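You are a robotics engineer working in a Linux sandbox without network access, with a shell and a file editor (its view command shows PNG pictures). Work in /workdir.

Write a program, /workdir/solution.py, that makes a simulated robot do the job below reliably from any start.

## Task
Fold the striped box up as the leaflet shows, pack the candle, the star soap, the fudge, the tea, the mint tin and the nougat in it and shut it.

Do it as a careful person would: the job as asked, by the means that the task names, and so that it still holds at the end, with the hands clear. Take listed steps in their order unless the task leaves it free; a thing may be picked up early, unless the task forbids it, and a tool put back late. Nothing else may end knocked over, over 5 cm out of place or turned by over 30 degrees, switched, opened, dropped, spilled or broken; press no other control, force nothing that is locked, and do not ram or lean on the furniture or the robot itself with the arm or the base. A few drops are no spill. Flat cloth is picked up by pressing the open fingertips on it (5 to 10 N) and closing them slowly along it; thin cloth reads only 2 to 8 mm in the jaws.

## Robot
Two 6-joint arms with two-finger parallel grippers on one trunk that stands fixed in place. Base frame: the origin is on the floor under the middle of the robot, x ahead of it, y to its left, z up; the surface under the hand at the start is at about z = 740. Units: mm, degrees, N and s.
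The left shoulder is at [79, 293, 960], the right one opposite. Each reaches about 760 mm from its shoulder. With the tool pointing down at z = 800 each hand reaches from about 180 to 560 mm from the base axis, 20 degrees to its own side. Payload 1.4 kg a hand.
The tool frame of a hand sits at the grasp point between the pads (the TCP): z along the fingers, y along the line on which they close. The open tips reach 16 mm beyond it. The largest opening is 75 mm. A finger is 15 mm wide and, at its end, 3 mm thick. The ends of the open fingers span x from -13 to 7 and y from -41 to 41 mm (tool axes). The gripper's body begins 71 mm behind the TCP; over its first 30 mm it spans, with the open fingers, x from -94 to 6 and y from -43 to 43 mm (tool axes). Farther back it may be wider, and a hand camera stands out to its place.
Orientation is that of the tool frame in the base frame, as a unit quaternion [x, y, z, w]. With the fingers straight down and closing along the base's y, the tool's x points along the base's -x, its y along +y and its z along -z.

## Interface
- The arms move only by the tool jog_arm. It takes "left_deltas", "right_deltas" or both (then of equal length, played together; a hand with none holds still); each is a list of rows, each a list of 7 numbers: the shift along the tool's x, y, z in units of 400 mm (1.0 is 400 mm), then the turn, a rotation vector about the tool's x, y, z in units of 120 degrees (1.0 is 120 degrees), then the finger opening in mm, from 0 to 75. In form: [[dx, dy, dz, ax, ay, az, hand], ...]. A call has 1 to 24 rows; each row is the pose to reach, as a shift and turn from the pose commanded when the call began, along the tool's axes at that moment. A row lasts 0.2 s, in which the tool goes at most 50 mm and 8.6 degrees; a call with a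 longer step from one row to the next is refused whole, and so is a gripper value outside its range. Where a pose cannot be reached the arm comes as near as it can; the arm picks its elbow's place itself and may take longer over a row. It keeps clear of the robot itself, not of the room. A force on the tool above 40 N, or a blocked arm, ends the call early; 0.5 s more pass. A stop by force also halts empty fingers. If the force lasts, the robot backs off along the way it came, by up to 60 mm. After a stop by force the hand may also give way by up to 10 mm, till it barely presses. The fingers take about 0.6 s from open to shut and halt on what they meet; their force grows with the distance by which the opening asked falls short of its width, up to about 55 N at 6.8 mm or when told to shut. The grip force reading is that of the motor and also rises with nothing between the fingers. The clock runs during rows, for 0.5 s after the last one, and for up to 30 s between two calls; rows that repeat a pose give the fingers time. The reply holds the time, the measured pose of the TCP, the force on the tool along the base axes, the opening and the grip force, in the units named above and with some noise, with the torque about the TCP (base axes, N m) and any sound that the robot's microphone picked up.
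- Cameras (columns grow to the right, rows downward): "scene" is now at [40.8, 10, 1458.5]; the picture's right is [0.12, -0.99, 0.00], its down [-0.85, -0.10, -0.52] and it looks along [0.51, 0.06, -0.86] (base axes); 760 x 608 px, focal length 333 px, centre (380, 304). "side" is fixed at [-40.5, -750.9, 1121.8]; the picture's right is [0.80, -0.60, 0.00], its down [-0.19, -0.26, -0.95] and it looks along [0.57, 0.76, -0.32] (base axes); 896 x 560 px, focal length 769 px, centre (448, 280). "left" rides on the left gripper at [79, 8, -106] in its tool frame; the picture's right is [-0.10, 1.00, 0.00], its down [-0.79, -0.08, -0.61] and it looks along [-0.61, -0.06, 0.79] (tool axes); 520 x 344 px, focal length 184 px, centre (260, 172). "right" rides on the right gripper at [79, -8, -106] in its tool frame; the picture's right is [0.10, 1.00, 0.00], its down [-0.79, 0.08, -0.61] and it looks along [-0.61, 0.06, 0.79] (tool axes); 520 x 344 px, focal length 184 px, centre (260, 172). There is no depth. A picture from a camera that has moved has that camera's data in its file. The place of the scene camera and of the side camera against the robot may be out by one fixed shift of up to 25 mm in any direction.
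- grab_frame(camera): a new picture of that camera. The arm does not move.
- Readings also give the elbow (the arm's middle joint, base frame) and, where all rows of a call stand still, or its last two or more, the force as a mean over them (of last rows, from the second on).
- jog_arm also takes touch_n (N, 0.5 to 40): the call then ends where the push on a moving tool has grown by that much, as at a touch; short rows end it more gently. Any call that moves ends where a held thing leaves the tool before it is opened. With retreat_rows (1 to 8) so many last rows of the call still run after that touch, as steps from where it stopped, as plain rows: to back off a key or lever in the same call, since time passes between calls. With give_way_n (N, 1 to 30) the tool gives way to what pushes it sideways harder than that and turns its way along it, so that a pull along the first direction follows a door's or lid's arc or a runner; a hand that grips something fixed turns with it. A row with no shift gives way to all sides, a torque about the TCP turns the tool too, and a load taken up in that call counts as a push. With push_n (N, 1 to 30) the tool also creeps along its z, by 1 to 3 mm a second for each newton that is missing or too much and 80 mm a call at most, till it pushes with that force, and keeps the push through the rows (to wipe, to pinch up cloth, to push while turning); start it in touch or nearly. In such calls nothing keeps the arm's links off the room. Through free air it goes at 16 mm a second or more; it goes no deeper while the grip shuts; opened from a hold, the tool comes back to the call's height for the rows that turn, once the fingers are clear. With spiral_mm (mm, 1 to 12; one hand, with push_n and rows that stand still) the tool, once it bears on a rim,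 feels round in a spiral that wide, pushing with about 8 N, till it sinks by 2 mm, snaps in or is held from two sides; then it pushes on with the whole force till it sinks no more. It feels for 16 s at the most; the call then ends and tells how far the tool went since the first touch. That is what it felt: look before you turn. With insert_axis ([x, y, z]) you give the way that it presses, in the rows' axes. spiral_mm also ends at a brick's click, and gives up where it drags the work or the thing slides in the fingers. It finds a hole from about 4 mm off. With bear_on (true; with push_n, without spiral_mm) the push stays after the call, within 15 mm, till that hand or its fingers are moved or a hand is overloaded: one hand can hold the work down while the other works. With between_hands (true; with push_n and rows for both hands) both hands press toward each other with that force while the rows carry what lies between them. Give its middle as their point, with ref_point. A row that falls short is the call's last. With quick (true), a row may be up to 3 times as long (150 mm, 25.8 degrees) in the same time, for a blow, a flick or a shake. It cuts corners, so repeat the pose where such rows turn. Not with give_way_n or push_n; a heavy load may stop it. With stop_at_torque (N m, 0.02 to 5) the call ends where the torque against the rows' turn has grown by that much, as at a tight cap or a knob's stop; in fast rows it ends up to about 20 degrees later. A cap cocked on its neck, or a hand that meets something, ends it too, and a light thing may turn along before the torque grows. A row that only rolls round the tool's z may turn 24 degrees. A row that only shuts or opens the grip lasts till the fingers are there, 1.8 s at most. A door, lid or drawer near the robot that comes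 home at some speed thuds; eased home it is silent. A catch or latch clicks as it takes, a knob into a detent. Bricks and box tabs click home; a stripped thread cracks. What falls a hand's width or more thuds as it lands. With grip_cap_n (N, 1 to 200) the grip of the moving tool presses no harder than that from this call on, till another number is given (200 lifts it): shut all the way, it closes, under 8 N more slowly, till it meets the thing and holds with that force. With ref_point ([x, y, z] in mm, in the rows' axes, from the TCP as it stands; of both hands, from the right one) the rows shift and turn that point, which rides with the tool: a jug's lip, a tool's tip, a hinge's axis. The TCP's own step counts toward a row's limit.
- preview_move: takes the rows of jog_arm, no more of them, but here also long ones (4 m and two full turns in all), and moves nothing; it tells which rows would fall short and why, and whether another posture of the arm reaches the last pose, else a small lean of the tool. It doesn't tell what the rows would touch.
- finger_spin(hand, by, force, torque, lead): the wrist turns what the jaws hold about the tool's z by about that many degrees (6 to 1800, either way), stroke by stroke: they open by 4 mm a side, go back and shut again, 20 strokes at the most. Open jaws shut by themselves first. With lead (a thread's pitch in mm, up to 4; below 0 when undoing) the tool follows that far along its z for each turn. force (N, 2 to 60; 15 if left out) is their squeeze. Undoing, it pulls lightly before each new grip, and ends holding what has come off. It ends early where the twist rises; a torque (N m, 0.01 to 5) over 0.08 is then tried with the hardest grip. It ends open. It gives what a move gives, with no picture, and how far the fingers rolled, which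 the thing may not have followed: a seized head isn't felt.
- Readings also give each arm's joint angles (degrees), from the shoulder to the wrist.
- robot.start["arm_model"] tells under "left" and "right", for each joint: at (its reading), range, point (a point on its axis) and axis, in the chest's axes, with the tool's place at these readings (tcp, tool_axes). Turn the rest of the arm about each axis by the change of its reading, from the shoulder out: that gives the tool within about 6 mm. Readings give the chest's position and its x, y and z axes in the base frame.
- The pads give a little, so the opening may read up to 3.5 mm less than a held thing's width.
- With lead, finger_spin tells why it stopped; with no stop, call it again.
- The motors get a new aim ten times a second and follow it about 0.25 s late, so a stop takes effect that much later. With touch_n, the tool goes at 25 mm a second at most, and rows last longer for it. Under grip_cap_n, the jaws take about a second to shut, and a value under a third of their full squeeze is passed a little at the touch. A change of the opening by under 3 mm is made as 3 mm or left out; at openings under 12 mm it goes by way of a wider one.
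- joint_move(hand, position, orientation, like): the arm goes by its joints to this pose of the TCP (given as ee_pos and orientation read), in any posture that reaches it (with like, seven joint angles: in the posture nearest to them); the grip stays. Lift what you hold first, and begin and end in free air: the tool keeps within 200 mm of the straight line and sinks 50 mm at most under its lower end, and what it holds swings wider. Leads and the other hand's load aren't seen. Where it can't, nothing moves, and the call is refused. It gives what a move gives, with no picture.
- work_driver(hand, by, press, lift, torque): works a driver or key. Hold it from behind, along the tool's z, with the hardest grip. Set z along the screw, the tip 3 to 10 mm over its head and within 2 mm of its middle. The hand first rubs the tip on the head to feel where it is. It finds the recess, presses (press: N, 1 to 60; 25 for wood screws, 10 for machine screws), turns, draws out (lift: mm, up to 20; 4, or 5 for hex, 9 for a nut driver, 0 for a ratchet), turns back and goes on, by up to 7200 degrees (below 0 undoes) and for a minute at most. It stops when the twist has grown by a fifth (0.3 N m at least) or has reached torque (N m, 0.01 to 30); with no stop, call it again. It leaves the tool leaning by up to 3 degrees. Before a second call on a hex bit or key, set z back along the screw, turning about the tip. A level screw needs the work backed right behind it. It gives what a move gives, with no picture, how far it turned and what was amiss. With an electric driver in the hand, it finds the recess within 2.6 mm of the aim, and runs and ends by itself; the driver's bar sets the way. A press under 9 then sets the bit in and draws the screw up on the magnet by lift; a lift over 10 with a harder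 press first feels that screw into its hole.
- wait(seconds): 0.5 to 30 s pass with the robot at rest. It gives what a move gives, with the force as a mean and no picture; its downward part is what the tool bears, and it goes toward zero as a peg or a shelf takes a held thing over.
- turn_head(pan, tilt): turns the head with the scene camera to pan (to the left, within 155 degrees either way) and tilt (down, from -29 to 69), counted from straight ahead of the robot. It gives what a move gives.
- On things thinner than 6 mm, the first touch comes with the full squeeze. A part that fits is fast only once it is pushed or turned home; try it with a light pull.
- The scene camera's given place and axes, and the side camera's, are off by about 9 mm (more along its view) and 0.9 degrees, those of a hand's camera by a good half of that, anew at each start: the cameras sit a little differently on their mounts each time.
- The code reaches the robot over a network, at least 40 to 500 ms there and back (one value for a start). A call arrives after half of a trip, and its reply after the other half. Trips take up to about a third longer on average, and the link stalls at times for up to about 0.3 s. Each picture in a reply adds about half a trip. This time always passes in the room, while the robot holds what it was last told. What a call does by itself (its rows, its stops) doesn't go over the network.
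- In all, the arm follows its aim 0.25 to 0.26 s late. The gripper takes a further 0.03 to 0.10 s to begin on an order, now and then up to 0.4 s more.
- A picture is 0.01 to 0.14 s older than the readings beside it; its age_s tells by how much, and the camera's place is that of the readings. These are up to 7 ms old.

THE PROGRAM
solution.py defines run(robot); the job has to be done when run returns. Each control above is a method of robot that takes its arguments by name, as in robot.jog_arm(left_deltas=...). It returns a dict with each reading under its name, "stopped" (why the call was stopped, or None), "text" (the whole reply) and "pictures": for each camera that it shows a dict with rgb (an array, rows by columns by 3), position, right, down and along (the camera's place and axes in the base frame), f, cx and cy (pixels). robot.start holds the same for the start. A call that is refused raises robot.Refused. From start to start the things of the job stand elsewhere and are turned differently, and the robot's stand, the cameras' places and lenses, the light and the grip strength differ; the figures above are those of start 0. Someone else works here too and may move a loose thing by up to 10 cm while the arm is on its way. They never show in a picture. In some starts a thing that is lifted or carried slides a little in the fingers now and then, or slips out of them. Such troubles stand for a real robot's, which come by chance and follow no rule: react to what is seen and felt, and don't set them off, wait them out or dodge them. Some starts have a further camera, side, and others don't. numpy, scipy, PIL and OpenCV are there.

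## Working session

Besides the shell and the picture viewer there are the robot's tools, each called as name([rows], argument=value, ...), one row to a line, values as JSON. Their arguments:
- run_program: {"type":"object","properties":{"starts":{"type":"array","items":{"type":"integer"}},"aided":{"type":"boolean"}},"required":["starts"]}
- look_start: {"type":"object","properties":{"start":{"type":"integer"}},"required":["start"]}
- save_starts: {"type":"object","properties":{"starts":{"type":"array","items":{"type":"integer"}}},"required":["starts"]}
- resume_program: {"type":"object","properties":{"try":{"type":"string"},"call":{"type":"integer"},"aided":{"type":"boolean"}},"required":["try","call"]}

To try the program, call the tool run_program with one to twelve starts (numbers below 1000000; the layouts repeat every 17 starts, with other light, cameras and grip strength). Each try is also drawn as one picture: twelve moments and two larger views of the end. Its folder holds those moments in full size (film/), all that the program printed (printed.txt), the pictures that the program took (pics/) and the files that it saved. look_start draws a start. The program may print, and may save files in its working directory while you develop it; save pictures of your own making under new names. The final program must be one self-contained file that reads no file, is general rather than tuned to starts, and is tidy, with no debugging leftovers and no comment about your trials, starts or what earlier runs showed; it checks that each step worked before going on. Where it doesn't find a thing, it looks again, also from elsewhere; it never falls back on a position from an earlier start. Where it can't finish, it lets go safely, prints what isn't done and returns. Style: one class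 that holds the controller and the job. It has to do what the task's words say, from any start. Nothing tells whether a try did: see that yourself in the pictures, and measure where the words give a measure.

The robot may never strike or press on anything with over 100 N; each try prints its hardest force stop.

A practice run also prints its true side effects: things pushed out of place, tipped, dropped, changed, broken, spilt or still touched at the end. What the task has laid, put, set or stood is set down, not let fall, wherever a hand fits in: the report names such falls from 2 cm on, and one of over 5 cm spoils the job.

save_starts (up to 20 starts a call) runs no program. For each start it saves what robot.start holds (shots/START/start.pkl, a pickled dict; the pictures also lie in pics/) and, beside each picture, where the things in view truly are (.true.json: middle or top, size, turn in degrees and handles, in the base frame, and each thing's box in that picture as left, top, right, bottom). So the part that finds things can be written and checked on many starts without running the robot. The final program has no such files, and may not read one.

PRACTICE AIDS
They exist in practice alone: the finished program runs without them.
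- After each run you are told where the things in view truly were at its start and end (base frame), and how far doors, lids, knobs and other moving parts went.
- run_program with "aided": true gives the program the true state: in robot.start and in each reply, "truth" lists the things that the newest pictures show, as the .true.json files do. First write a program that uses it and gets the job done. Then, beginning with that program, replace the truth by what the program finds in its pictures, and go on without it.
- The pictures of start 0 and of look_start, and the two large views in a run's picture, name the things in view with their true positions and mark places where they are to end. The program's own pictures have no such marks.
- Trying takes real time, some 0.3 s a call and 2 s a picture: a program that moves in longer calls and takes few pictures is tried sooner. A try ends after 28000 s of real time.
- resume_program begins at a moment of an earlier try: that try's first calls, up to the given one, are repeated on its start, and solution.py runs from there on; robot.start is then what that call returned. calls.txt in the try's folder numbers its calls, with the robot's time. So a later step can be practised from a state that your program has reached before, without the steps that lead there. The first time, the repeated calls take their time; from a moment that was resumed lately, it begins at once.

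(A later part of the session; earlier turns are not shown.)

View /workdir/v/a.png

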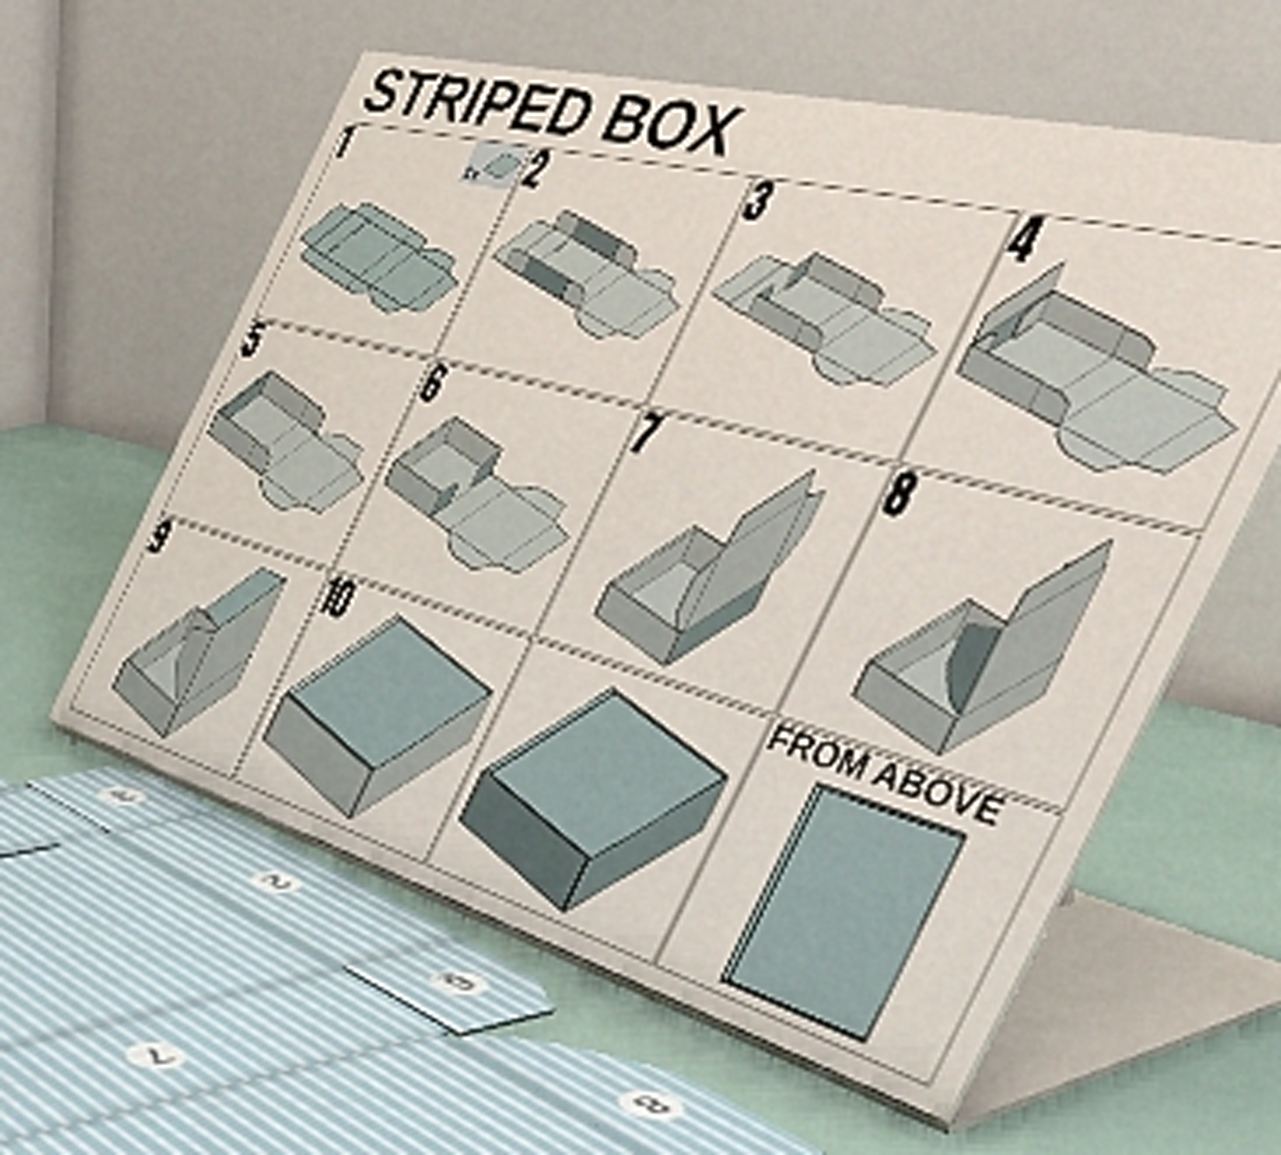

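View /workdir/v/b.png

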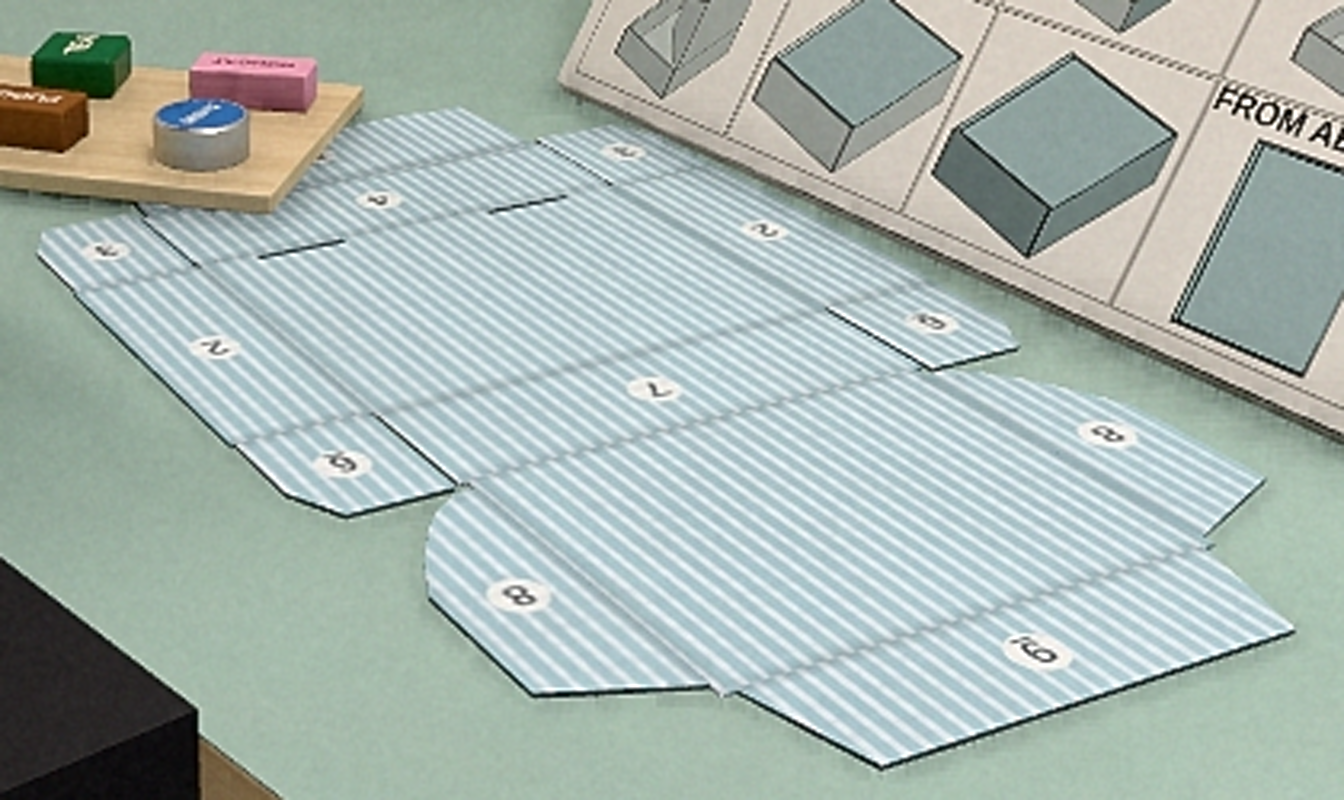

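View /workdir/v/c.png

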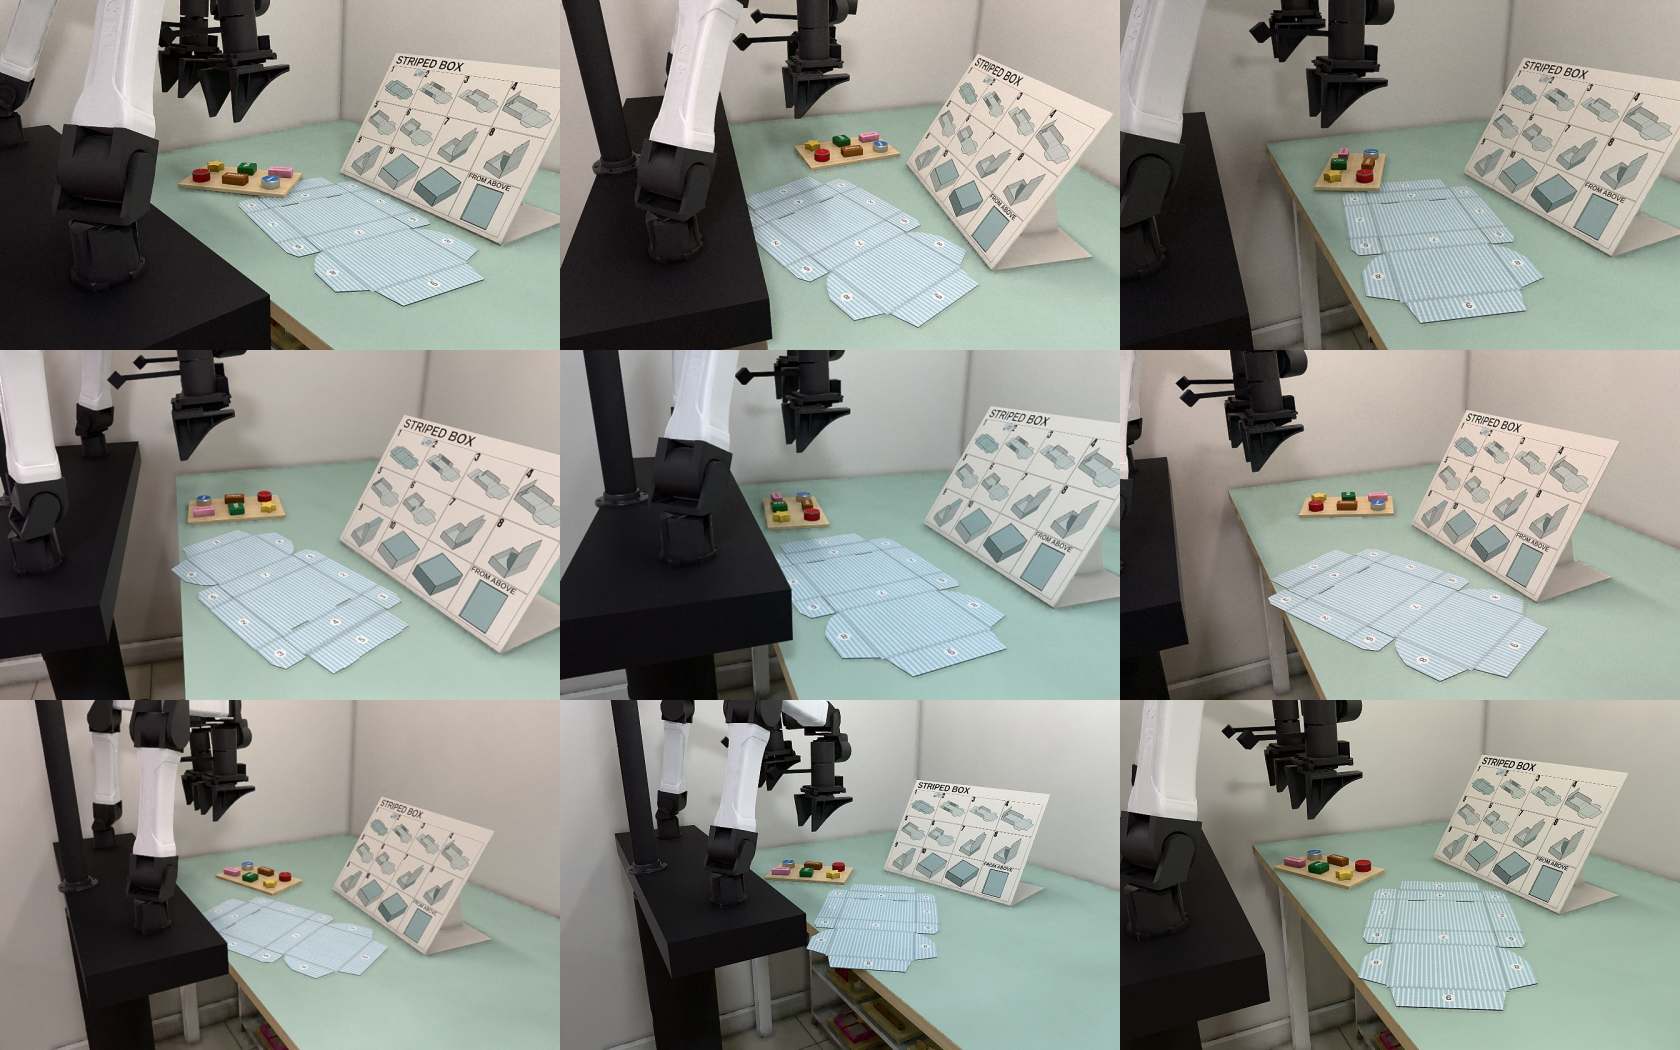

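View /workdir/v/d.png

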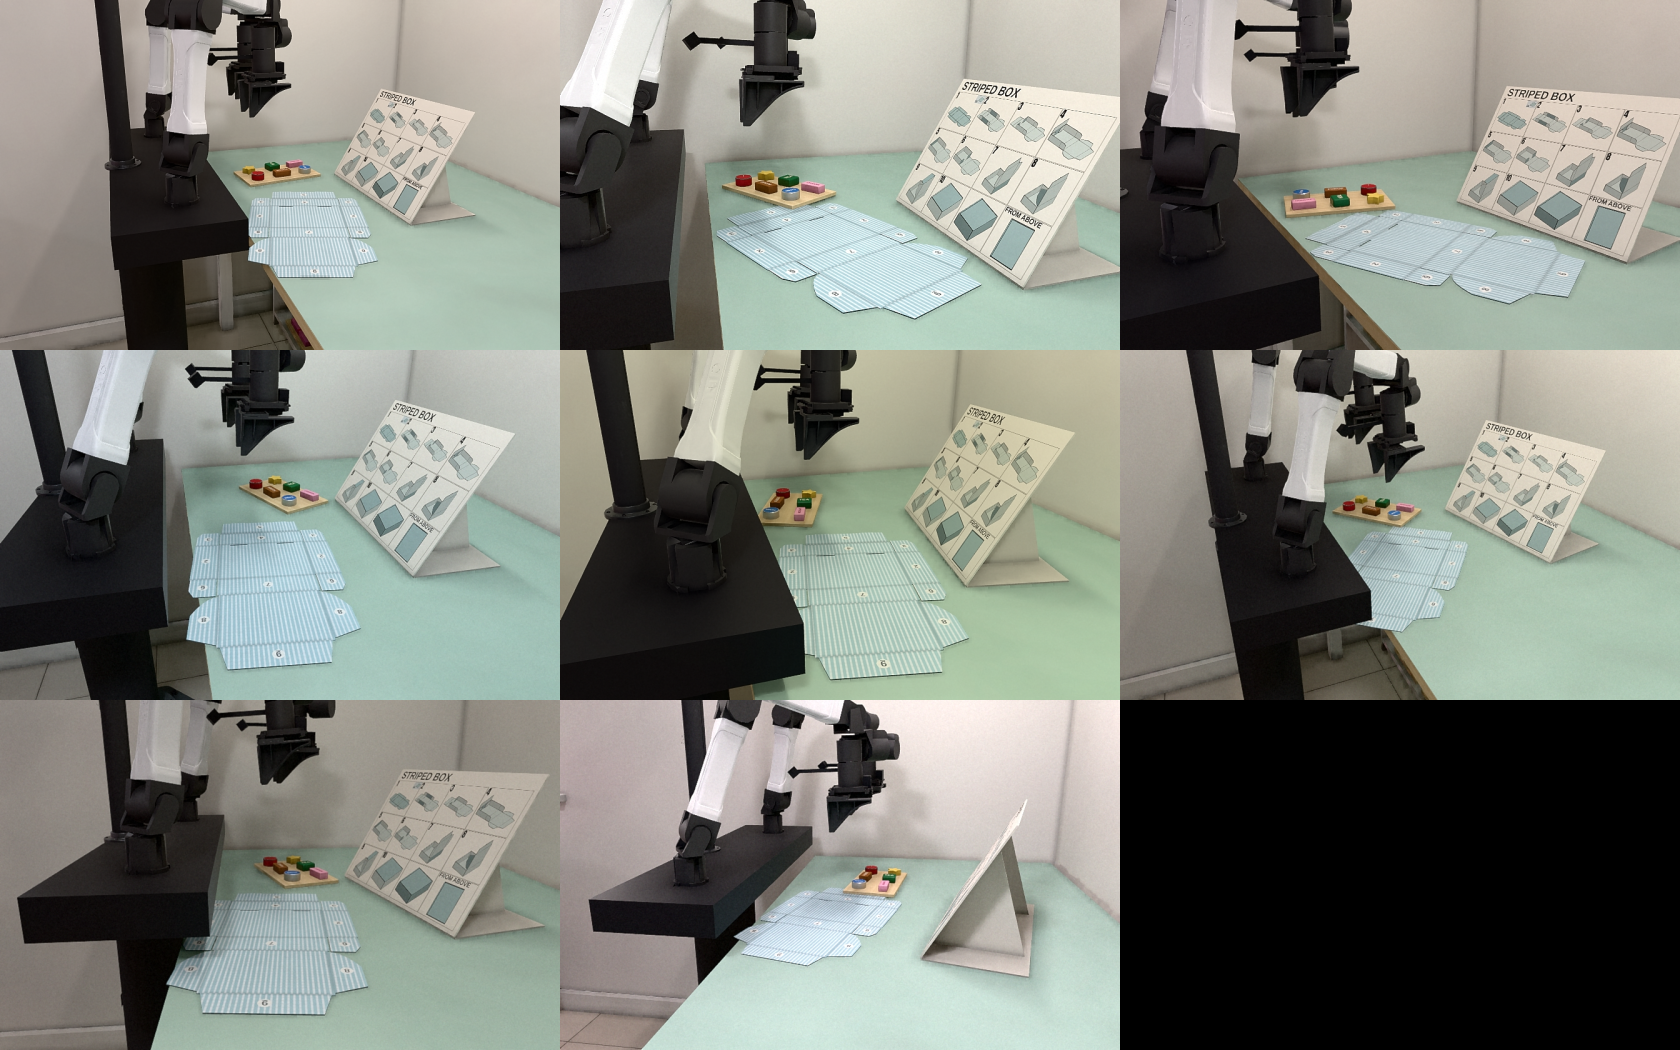

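```bash
cd /workdir; python3 - <<'E'
import json, numpy as np, pickle
acc={}
for i in range(17):
    T={}
    for c in ['scene','right','left','side']:
        for t in json.load(open(f'shots/{i}/pics/000_{c}.true.json'))['things']: T[t['name']]=t
    b=T['striped box']; c=np.array(b['centre']); a=np.radians(b['yaw'])
    R=np.array([[np.cos(a),np.sin(a),0],[-np.sin(a),np.cos(a),0],[0,0,1]])
    for k,t in T.items():
        if 'moves' in t:
            acc.setdefault(k,[]).append(np.r_[R@(t['centre']-c),R@(t['pivot']-c),R@t['axis'],t['now'],t['shut_open'], R@(t.get('handles',[c])[0]-c)])
    s=pickle.load(open(f'shots/{i}/start.pkl','rb'))
    print(i,s['left_ee_pos'],s['right_ee_pos'],s['head pan, tilt'],s['chest position'],s['pictures']['scene']['position'],s['pictures']['scene']['f'],s['pictures']['left']['f'],s['pictures']['right']['f'],list(s['pictures']))
np.set_printoptions(precision=1,suppress=True,linewidth=200)
for k,v in acc.items(): print(k,len(v),np.mean(v,0))
allnames=set()
for i in range(17):
    for c in ['scene','right','left','side']:
        for t in json.load(open(f'shots/{i}/pics/000_{c}.true.json'))['things']: allnames.add(t['name'])
print(allnames)
E
```

```text
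0 [357.8, 170.0, 952.4] [326.5, -75.3, 952.7] [6.6, 58.9] [-0.3, 0.2, 960.2] [  40.8   10.  1458.5] 333.1 184.0 184.0 ['scene', 'right', 'left', 'side']
1 [330.3, 218.9, 952.1] [273.7, -9.5, 952.8] [1.8, 64.1] [0.1, -0.1, 960.0] [  32.3    2.5 1451. ] 296.1 184.0 184.0 ['scene', 'right', 'left', 'side']
2 [323.8, 227.8, 1016.9] [324.9, -80.0, 952.6] [5.4, 57.9] [0.0, 0.0, 960.2] [  42.7    8.4 1460.1] 380.4 184.0 184.0 ['scene', 'right', 'left', 'side']
3 [312.6, 114.9, 990.7] [289.9, -165.7, 991.4] [-7.8, 61.0] [0.0, -0.1, 959.9] [  37.   -11.4 1455.4] 375.4 184.0 184.0 ['scene', 'right', 'left', 'side']
4 [299.2, 258.1, 1022.8] [272.7, -12.5, 952.6] [11.0, 67.3] [-0.1, -0.1, 959.8] [  25.1   13.7 1446.8] 337.0 184.0 184.0 ['scene', 'right', 'left', 'side']
5 [308.4, 127.1, 953.5] [315.9, -106.1, 953.7] [-16.5, 57.7] [-0.0, 0.1, 960.1] [  39.7  -25.3 1460.3] 313.8 184.0 184.0 ['scene', 'right', 'left', 'side']
6 [292.3, 163.6, 994.8] [260.2, -80.9, 1019.4] [-7.2, 62.7] [-0.0, -0.1, 960.0] [  34.2  -10.1 1452.9] 382.5 184.0 184.0 ['scene', 'right', 'left', 'side']
7 [304.4, 137.5, 1018.5] [313.5, -116.2, 952.7] [-5.2, 61.4] [-0.0, -0.1, 960.0] [  36.8   -7.5 1454.8] 362.5 184.0 184.0 ['scene', 'right', 'left', 'side']
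8 [338.6, 205.2, 951.9] [318.5, -102.3, 952.6] [-2.3, 58.4] [0.1, -0.0, 959.8] [  42.3   -3.6 1459.3] 333.1 184.0 184.0 ['scene', 'right', 'left', 'side']
9 [286.3, 173.4, 1002.7] [257.9, -92.4, 1002.2] [-10.2, 63.5] [0.2, 0.0, 960.0] [  32.1  -14.1 1451.8] 321.5 184.0 184.0 ['scene', 'right', 'left', 'side']
10 [347.2, 332.2, 952.1] [273.7, 2.4, 952.6] [13.3, 60.9] [0.2, 0.0, 960.1] [  35.7   19.3 1455.5] 363.1 184.0 184.0 ['scene', 'right', 'left', 'side']
11 [351.4, 249.3, 952.3] [263.7, -68.9, 996.5] [-1.3, 61.2] [-0.0, -0.0, 959.9] [  37.3   -1.8 1455. ] 351.0 184.0 184.0 ['scene', 'right', 'left', 'side']
12 [337.4, 204.4, 952.5] [326.8, -71.5, 952.5] [-1.7, 62.2] [0.0, 0.1, 960.0] [  35.6   -2.4 1453.6] 296.0 184.0 184.0 ['scene', 'right', 'left', 'side']
13 [325.2, 379.5, 952.2] [273.4, 26.3, 952.5] [18.8, 67.9] [-0.1, 0.1, 960.0] [  21.5   23.  1446. ] 314.8 184.0 184.0 ['scene', 'right', 'left', 'side']
14 [340.8, 198.7, 979.9] [324.8, -78.2, 952.4] [18.6, 54.6] [-0.0, -0.0, 959.8] [  43.4   30.2 1465.3] 283.9 184.0 184.0 ['scene', 'right', 'left', 'side']
15 [307.9, 131.8, 988.2] [260.4, -81.8, 997.6] [-15.5, 67.5] [-0.0, 0.0, 959.9] [  23.3  -19.2 1446.5] 349.5 184.0 184.0 ['scene', 'right', 'left', 'side']
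16 [328.6, 220.4, 951.9] [323.0, -80.6, 952.8] [-2.5, 66.1] [0.2, -0.0, 959.8] [  28.5   -3.3 1448.2] 331.5 184.0 184.0 ['scene', 'right', 'left', 'side']
striped box right side 16 [117.1   0.    0.   90.9   0.    0.    0.   -1.    0.    0.   90.    0.    0.    0.    0. ]
striped box right front ear 16 [ 116.6  -96.5    0.   117.4  -67.     0.    -1.    -0.     0.     0.    90.     0.   112.4 -119.2    0. ]
striped box right back ear 9 [116.4  95.1   0.  117.3  67.2   0.    1.    0.    0.    0.   90.    0.  112.2 116.3   0. ]
striped box front wall 16 [ -0.1 -95.6   0.   -0.  -69.5   0.   -1.   -0.    0.   -0.   90.    0.    0.    0.    0. ]
striped box wall top 16 [  -0.1 -124.1    0.    -0.  -121.5    0.    -1.    -0.     0.    -0.    90.     0.     0.     0.     0. ]
striped box back wall 8 [-0.3 95.8  0.  -0.4 69.7  0.   1.   0.   0.   0.  90.   0.   0.   0.   0. ]
striped box right lid wing 4 [106.8 191.1   0.   87.1 188.2   0.    0.   -1.    0.    0.   90.    0.  123.9 204.1   0. ]
striped box inner wall 13 [   0.2 -151.9    0.     0.  -126.4    0.    -1.    -0.     0.     0.    90.     0.     0.  -169.8    0. ]
striped box left front ear 9 [-117.   -96.5    0.  -117.7  -67.3    0.    -1.    -0.     0.     0.    90.     0.  -106.3 -119.3    0. ]
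striped box left side 8 [-117.    -0.1    0.   -91.1   -0.1    0.    -0.     1.     0.     0.    90.     0.     0.     0.     0. ]
striped box left lid wing 1 [-107.9  191.7    0.   -88.2  188.8    0.    -0.     1.     0.     0.    90.     0.  -125.4  203.6    0. ]
striped box lid 1 [ -0.5 188.3   0.   -0.3 122.5   0.    1.    0.    0.    0.   90.    0.    0.    0.    0. ]
striped box left back ear 1 [-117.2   95.     0.  -117.4   67.3    0.     1.     0.     0.     0.    90.     0.  -106.7  116.6    0. ]
striped box lid flap 1 [ -0.9 276.4   0.   -0.7 254.    0.    1.    0.    0.    0.   90.    0.   -0.6 290.7   0. ]
{'striped box right side', 'striped box', 'striped box left back ear', 'striped box front wall', 'candle', 'striped box lid flap', 'striped box wall top', 'striped box left lid wing', 'striped box right front ear', 'striped box inside', 'fudge', 'treats board', 'striped box inner wall', 'striped box left front ear', 'star soap', 'striped box lid', 'nougat', 'tea', 'striped box right lid wing', 'striped box left side', 'mint tin', 'striped box right back ear', 'striped box back wall'}
```

look_start(start=3)

```text
t: 0.0
left_ee_pos: [312.6, 114.9, 990.7]
left_orientation: [0.003, 1.0, -0.001, -0.003]
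left_wrist_force: [-0.6, -0.6, -0.2]
left_torque: [-0.03, -0.01, -0.05]
left_width: 74.9
left_grasp_force: 0.0
left_joint angles: [31.9, 17.4, 0.0, 82.1, 80.7, 89.8, 31.6]
left_elbow: [144.0, 248.0, 1211.9]
right_ee_pos: [289.9, -165.7, 991.4]
right_orientation: [-0.002, 1.0, 0.002, 0.0]
right_wrist_force: [-0.2, 0.0, -0.6]
right_torque: [0.0, -0.01, 0.0]
right_width: 74.9
right_grasp_force: 0.0
right_joint angles: [26.0, 7.1, 0.0, 94.5, 78.3, 89.8, 25.8]
right_elbow: [106.7, -277.1, 1221.9]
chest position: [0.0, -0.1, 959.9]
chest axes: [[1.0, 0.0, 0.0], [0.0, 1.0, 0.0], [0.0, 0.0, 1.0]]
head pan, tilt: [-7.8, 61.0]
pictures: runs/002_start3/pics/000_scene.png, runs/002_start3/pics/000_right.png, runs/002_start3/pics/000_left.png, runs/002_start3/pics/000_side.png
```

View /workdir/runs/002_start3/pics/000_scene.png

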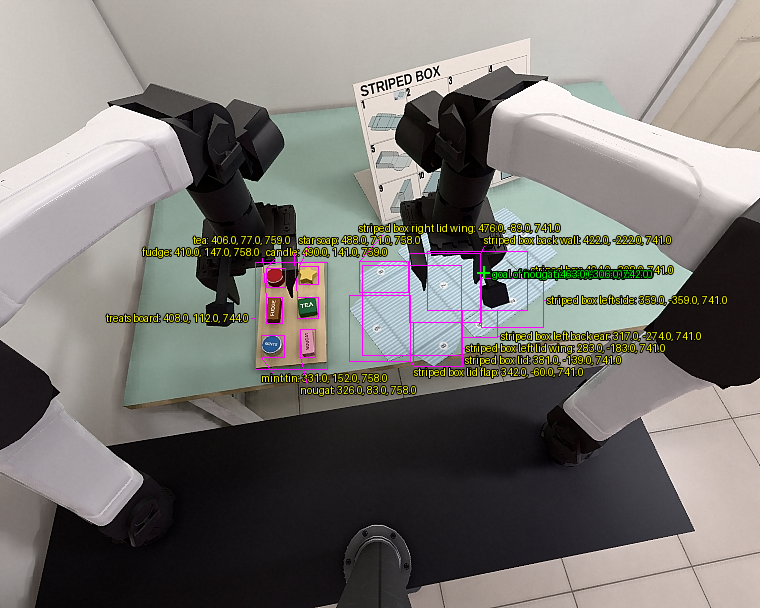

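```bash
cd /workdir; python3 - <<'E'
import cv2, numpy as np
ims=[cv2.imread(f'shots/{i}/pics/000_scene.png') for i in range(17)]
ims=[cv2.resize(i[60:460,130:680],None,fx=1,fy=1,interpolation=cv2.INTER_AREA) for i in ims]
ims.append(ims[0]*0)
cv2.imwrite('v/c.png',np.vstack([np.hstack(ims[3*r:3*r+3]) for r in range(3)]))
im=cv2.imread('shots/10/pics/000_side.png')
cv2.imwrite('v/a.png',cv2.resize(im[0:260,150:450],None,fx=4,fy=4,interpolation=cv2.INTER_CUBIC))
E
```

```text
(no output)
```

View /workdir/v/c.png

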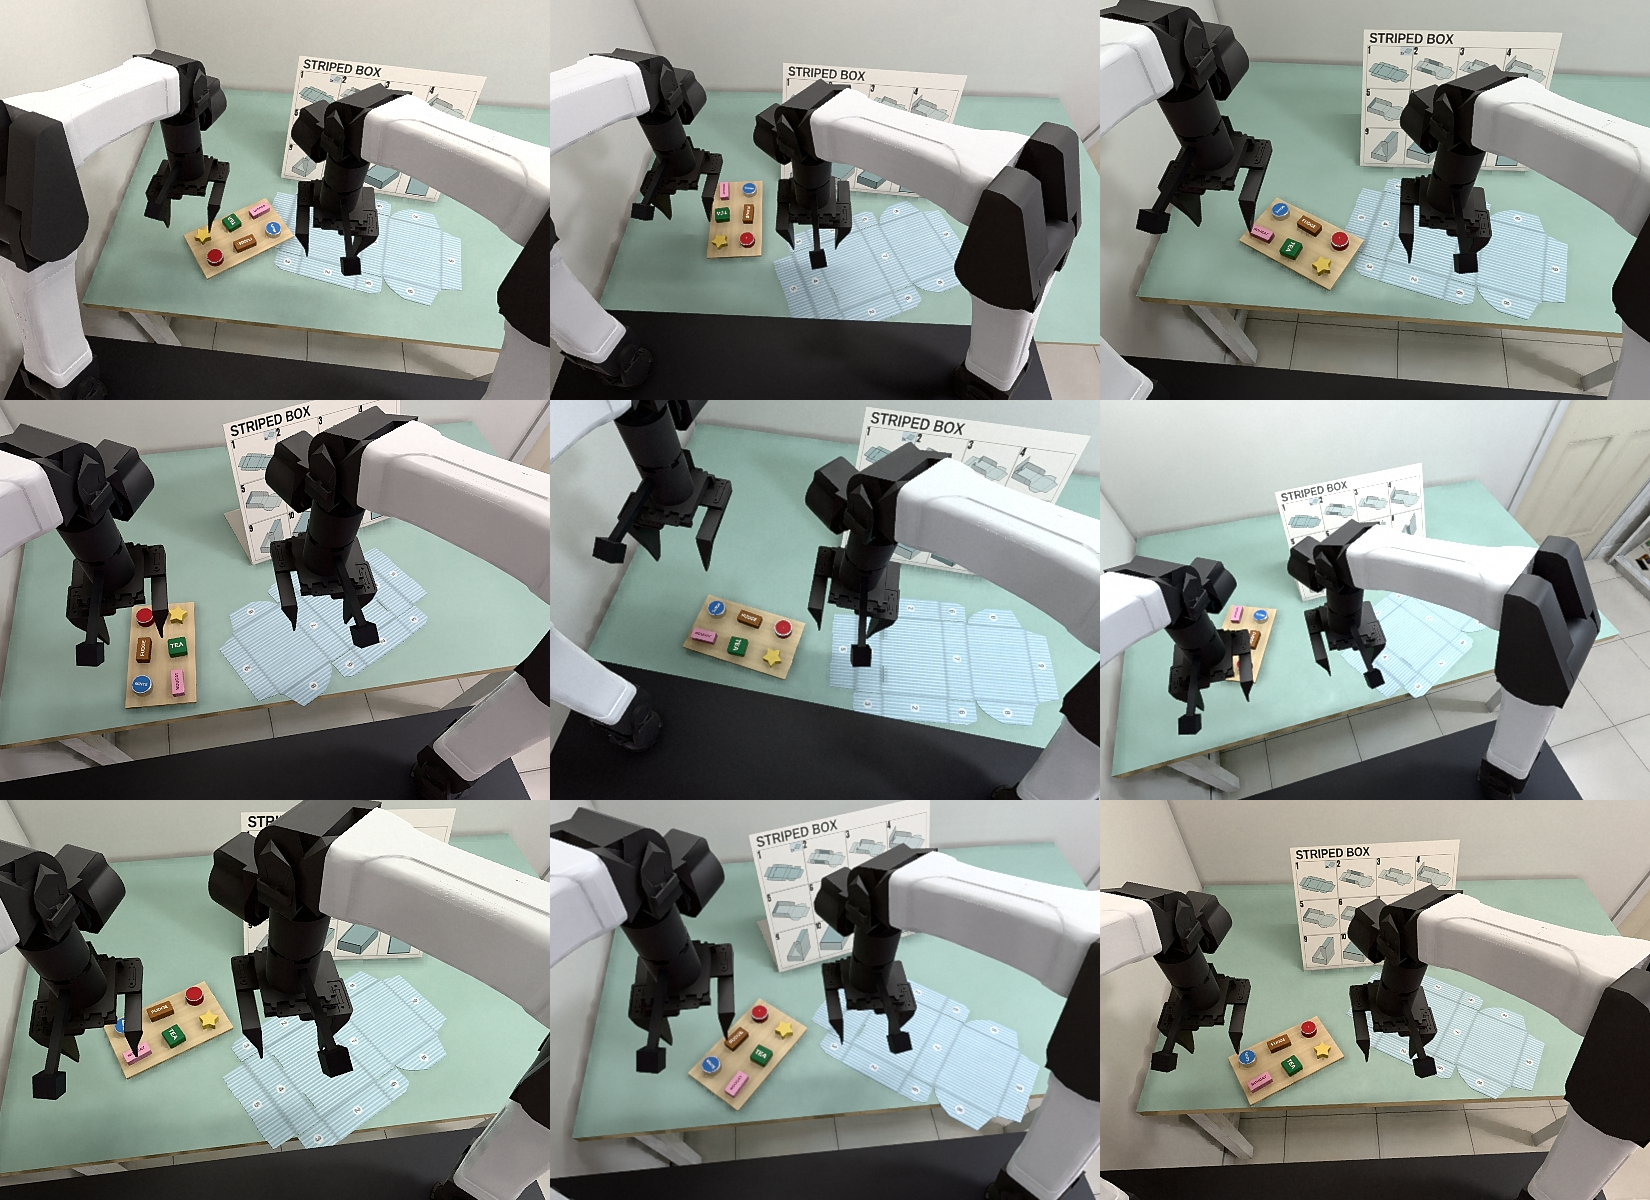

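View /workdir/v/a.png

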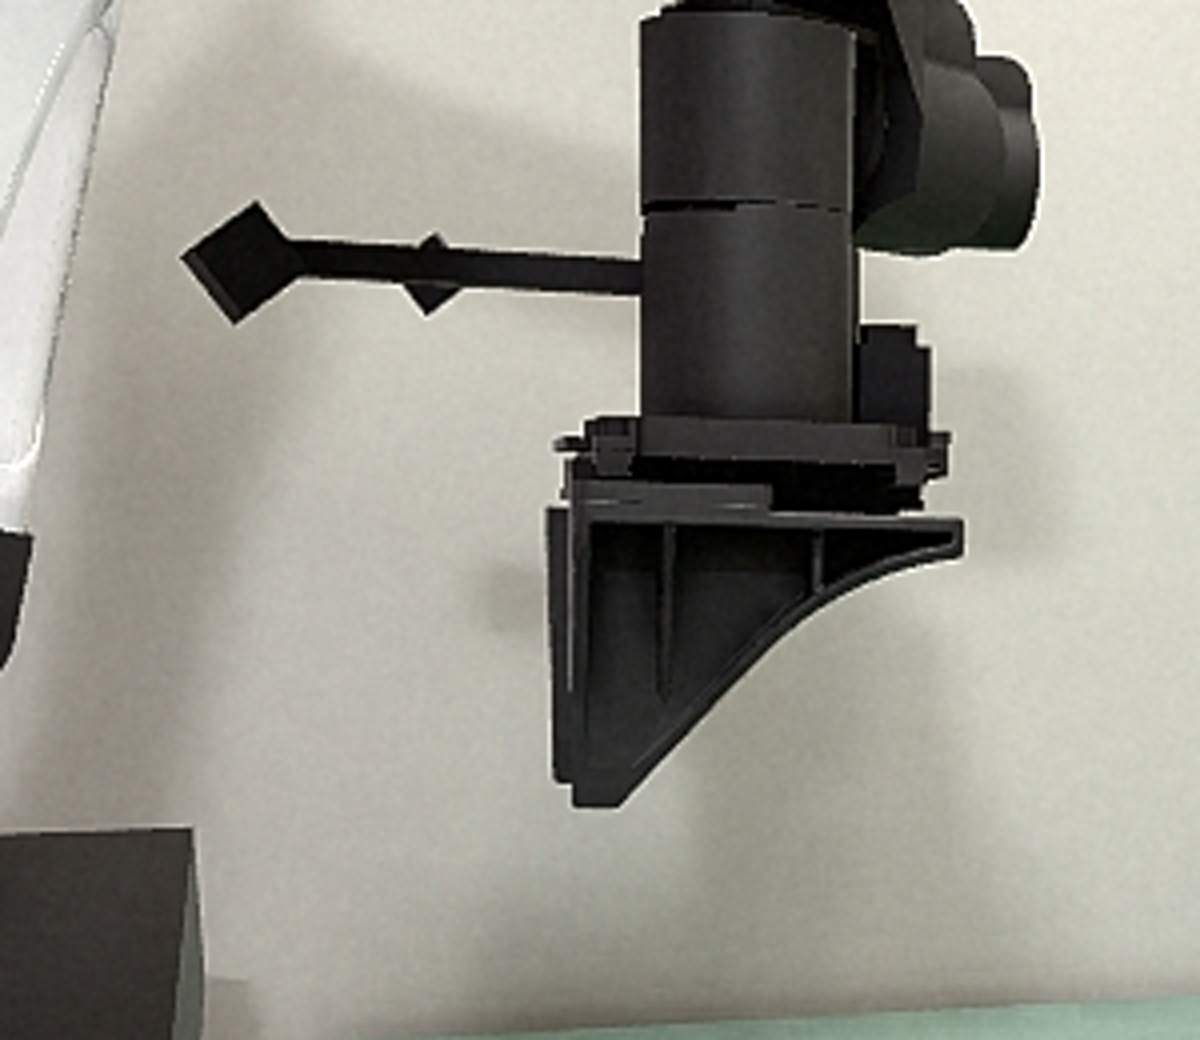

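```bash
cd /workdir; cat > solution.py <<'E'
import numpy as np, time, os, sys
from scipy.spatial.transform import Rotation as Ro
def run(robot):
    print(os.getcwd(), sys.version, os.listdir('.'))
    print([a for a in dir(robot) if not a.startswith('_')])
    s=robot.start
    print(s.keys())
    print(s.get('truth'))
    t=time.time()
    r=robot.jog_arm(left_deltas=[[0,0.1*i/4,-0.05*i/4,0,0,0,75] for i in range(1,9)],right_deltas=[[0,-0.15*i/4,-0.05*i/4,0,0,0,0] for i in range(1,9)])
    print(time.time()-t, r.keys(), r['pictures'].keys()); print(r['text']); print(len(r.get('truth',[])))
    t=time.time()
    r=robot.grab_frame(camera='scene')
    print(time.time()-t, r.keys(), r['pictures'].keys()); print(r['text']); print(r.get('truth'))
    t=time.time()
    r=robot.wait(seconds=0.5)
    print(time.time()-t, r.keys(), r['pictures'].keys()); print(r['text']); print(len(r.get('truth',[])))
    r=robot.preview_move(right_deltas=[[0,0.5,0.5,0,0.5,0,0]])
    print(r)
    R=Ro.from_quat([0,1,0,0]); 
    q=(Ro.from_euler('y',-15,degrees=True)*R).as_quat()
    t=time.time()
    r=robot.joint_move(hand='right',position=[480,-100,960],orientation=list(q))
    print(time.time()-t, r.keys(), r['pictures'].keys()); print(r['text'])
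    r=robot.grab_frame(camera='right')
    r=robot.turn_head(pan=0,tilt=40)
    print(time.time()-t, r.keys(), r['pictures'].keys()); print(r['text'])
E
```

```text
(no output)
```

run_program(starts=[8], aided=true)

```text
start 8: the program ran to its end; ended at 8 s after 7 calls; force stops 0; side effects: none; picture: runs/003_start8/film.png
truly, at the start (base frame, mm): striped box middle [539.0, -227.0, 741.0], turned 149.0 degrees; candle middle [500.0, 64.0, 759.0], turned -147.0 degrees; striped box inside top [539.0, -228.0, 742.0], turned 149.0 degrees; star soap middle [439.0, 28.0, 758.0], turned -160.0 degrees; fudge middle [462.0, 134.0, 758.0], turned -64.0 degrees; tea middle [400.0, 100.0, 759.0], turned -145.0 degrees; mint tin middle [423.0, 204.0, 758.0], turned -163.0 degrees; nougat middle [362.0, 171.0, 758.0], turned -57.0 degrees; treats board middle [431.0, 117.0, 744.0], turned -151.0 degrees; striped box right side middle [439.0, -167.0, 741.0], turned to -0.0 degrees (shut 90.0, open 0.0); striped box right back ear middle [390.0, -248.0, 741.0], turned to 0.0 degrees (shut 90.0, open 0.0); striped box right front ear middle [489.0, -84.0, 741.0], turned to -0.0 degrees (shut 90.0, open 0.0); striped box right lid wing middle [349.0, -336.0, 741.0], turned to 0.0 degrees (shut 90.0, open 0.0); striped box back wall middle [490.0, -309.0, 741.0], turned to -0.0 degrees (shut 90.0, open 0.0); striped box front wall middle [589.0, -145.0, 741.0], turned to -0.0 degrees (shut 90.0, open 0.0); striped box wall top middle [603.0, -121.0, 741.0], turned to -0.0 degrees (shut 90.0, open 0.0)
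truly, at the end (base frame, mm): striped box middle [539.0, -227.0, 741.0], turned 149.0 degrees; candle middle [500.0, 64.0, 759.0], turned -147.0 degrees; striped box inside top [539.0, -228.0, 742.0], turned 149.0 degrees; star soap middle [439.0, 28.0, 758.0], turned -160.0 degrees; fudge middle [462.0, 134.0, 758.0], turned -64.0 degrees; tea middle [400.0, 100.0, 759.0], turned -145.0 degrees; mint tin middle [423.0, 204.0, 758.0], turned -163.0 degrees; nougat middle [362.0, 171.0, 758.0], turned -57.0 degrees; striped box right front ear middle [489.0, -84.0, 741.0], turned to -0.0 degrees (shut 90.0, open 0.0); striped box right side middle [439.0, -167.0, 741.0], turned to -0.0 degrees (shut 90.0, open 0.0); striped box front wall middle [589.0, -145.0, 741.0], turned to -0.0 degrees (shut 90.0, open 0.0); striped box wall top middle [603.0, -121.0, 741.0], turned to -0.0 degrees (shut 90.0, open 0.0); striped box inner wall middle [618.0, -97.0, 741.0], turned to -0.0 degrees (shut 90.0, open 0.0); striped box right back ear middle [390.0, -248.0, 741.0], turned to 0.0 degrees (shut 90.0, open 0.0); striped box back wall middle [490.0, -309.0, 741.0], turned to -0.0 degrees (shut 90.0, open 0.0); treats board middle [431.0, 117.0, 744.0], turned -151.0 degrees
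truly, parts that move: striped box right side turns from 90 (shut) to 0 (open) degrees: -0 at the start, -0 to -0 on the way, -0 at the end; striped box right back ear turns from 90 (shut) to 0 (open) degrees: 0 at the start, 0 to 0 on the way, 0 at the end; striped box right front ear turns from 90 (shut) to 0 (open) degrees: -0 at the start, -0 to -0 on the way, -0 at the end; striped box right lid wing turns from 90 (shut) to 0 (open) degrees: 0 at the start, 0 to 0 on the way, 0 at the end; striped box back wall turns from 90 (shut) to 0 (open) degrees: -0 at the start, -0 to -0 on the way, -0 at the end; striped box front wall turns from 90 (shut) to 0 (open) degrees: -0 at the start, -0 to -0 on the way, -0 at the end; striped box wall top turns from 90 (shut) to 0 (open) degrees: -0 at the start, -0 to -0 on the way, -0 at the end; striped box lid turns from 90 (shut) to 0 (open) degrees: 0 at the start, 0 to 0 on the way, 0 at the end
box lid flap', 'centre': [397.0, -463.0, 741.0], 'handles': [[390.0, -476.0, 741.0]], 'moves': 'turns', 'axis': [-0.86, 0.52, 0.0], 'pivot': [409.0, -444.0, 741.0], 'now': 0.0, 'shut_open': [90.0, 0.0]}], 'pictures': {}}
1.1700332164764404 dict_keys(['stopped', 'text', 't', 'left_ee_pos', 'left_orientation', 'left_wrist_force', 'left_torque', 'left_width', 'left_grasp_force', 'left_joint angles', 'left_elbow', 'right_ee_pos', 'right_orientation', 'right_wrist_force', 'right_torque', 'right_width', 'right_grasp_force', 'right_joint angles', 'right_elbow', 'chest position', 'chest axes', 'head pan, tilt', 'truth', 'pictures']) dict_keys([])
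t: 5.9
left_ee_pos: [339.5, 285.1, 991.1]
left_orientation: [0.0, 1.0, 0.004, 0.002]
left_wrist_force: [0.5, 0.3, -0.8]
left_torque: [0.02, -0.02, 0.03]
left_width: 75.0
left_grasp_force: 0.0
left_joint angles: [2.9, 11.1, 0.0, 89.8, 78.9, 90.5, 2.9]
left_elbow: [131.1, 296.1, 1219.1]
right_ee_pos: [477.7, -100.3, 961.1]
right_orientation: [-0.004, 0.992, 0.0, 0.126]
right_wrist_force: [-3.6, -2.4, -2.2]
right_torque: [-0.01, 0.0, 0.01]
right_width: 0.0
right_grasp_force: 44.5
right_joint angles: [25.5, 43.2, 0.0, 48.6, 75.2, 96.2, 24.3]
right_elbow: [241.1, -213.1, 1153.1]
chest position: [0.1, -0.0, 959.8]
chest axes: [[1.0, 0.0001, 0.0], [-0.0001, 1.0, 0.0], [0.0, 0.0, 1.0]]
head pan, tilt: [-2.3, 58.4]
2.9261014461517334 dict_keys(['stopped', 'text', 't', 'left_ee_pos', 'left_orientation', 'left_wrist_force', 'left_torque', 'left_width', 'left_grasp_force', 'left_joint angles', 'left_elbow', 'right_ee_pos', 'right_orientation', 'right_wrist_force', 'right_torque', 'right_width', 'right_grasp_force', 'right_joint angles', 'right_elbow', 'chest position', 'chest axes', 'head pan, tilt', 'truth', 'pictures']) dict_keys([])
t: 7.8
left_ee_pos: [339.5, 285.0, 991.2]
left_orientation: [0.0, 1.0, 0.004, 0.003]
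left_wrist_force: [1.0, -1.1, -0.9]
left_torque: [-0.01, -0.01, 0.01]
left_width: 75.0
left_grasp_force: 0.1
left_joint angles: [2.9, 11.1, 0.0, 89.8, 78.9, 90.5, 2.9]
left_elbow: [131.1, 296.1, 1219.1]
right_ee_pos: [478.1, -100.2, 959.9]
right_orientation: [-0.003, 0.992, -0.001, 0.128]
right_wrist_force: [1.7, 1.3, 0.7]
right_torque: [-0.01, 0.03, 0.03]
right_width: 0.0
right_grasp_force: 45.7
right_joint angles: [25.6, 43.1, 0.0, 49.0, 74.7, 96.3, 24.5]
right_elbow: [241.1, -214.0, 1152.9]
chest position: [0.1, -0.0, 959.8]
chest axes: [[1.0, 0.0, 0.0], [0.0, 1.0, 0.0], [0.0, 0.0, 1.0]]
head pan, tilt: [0.1, 39.9]
```

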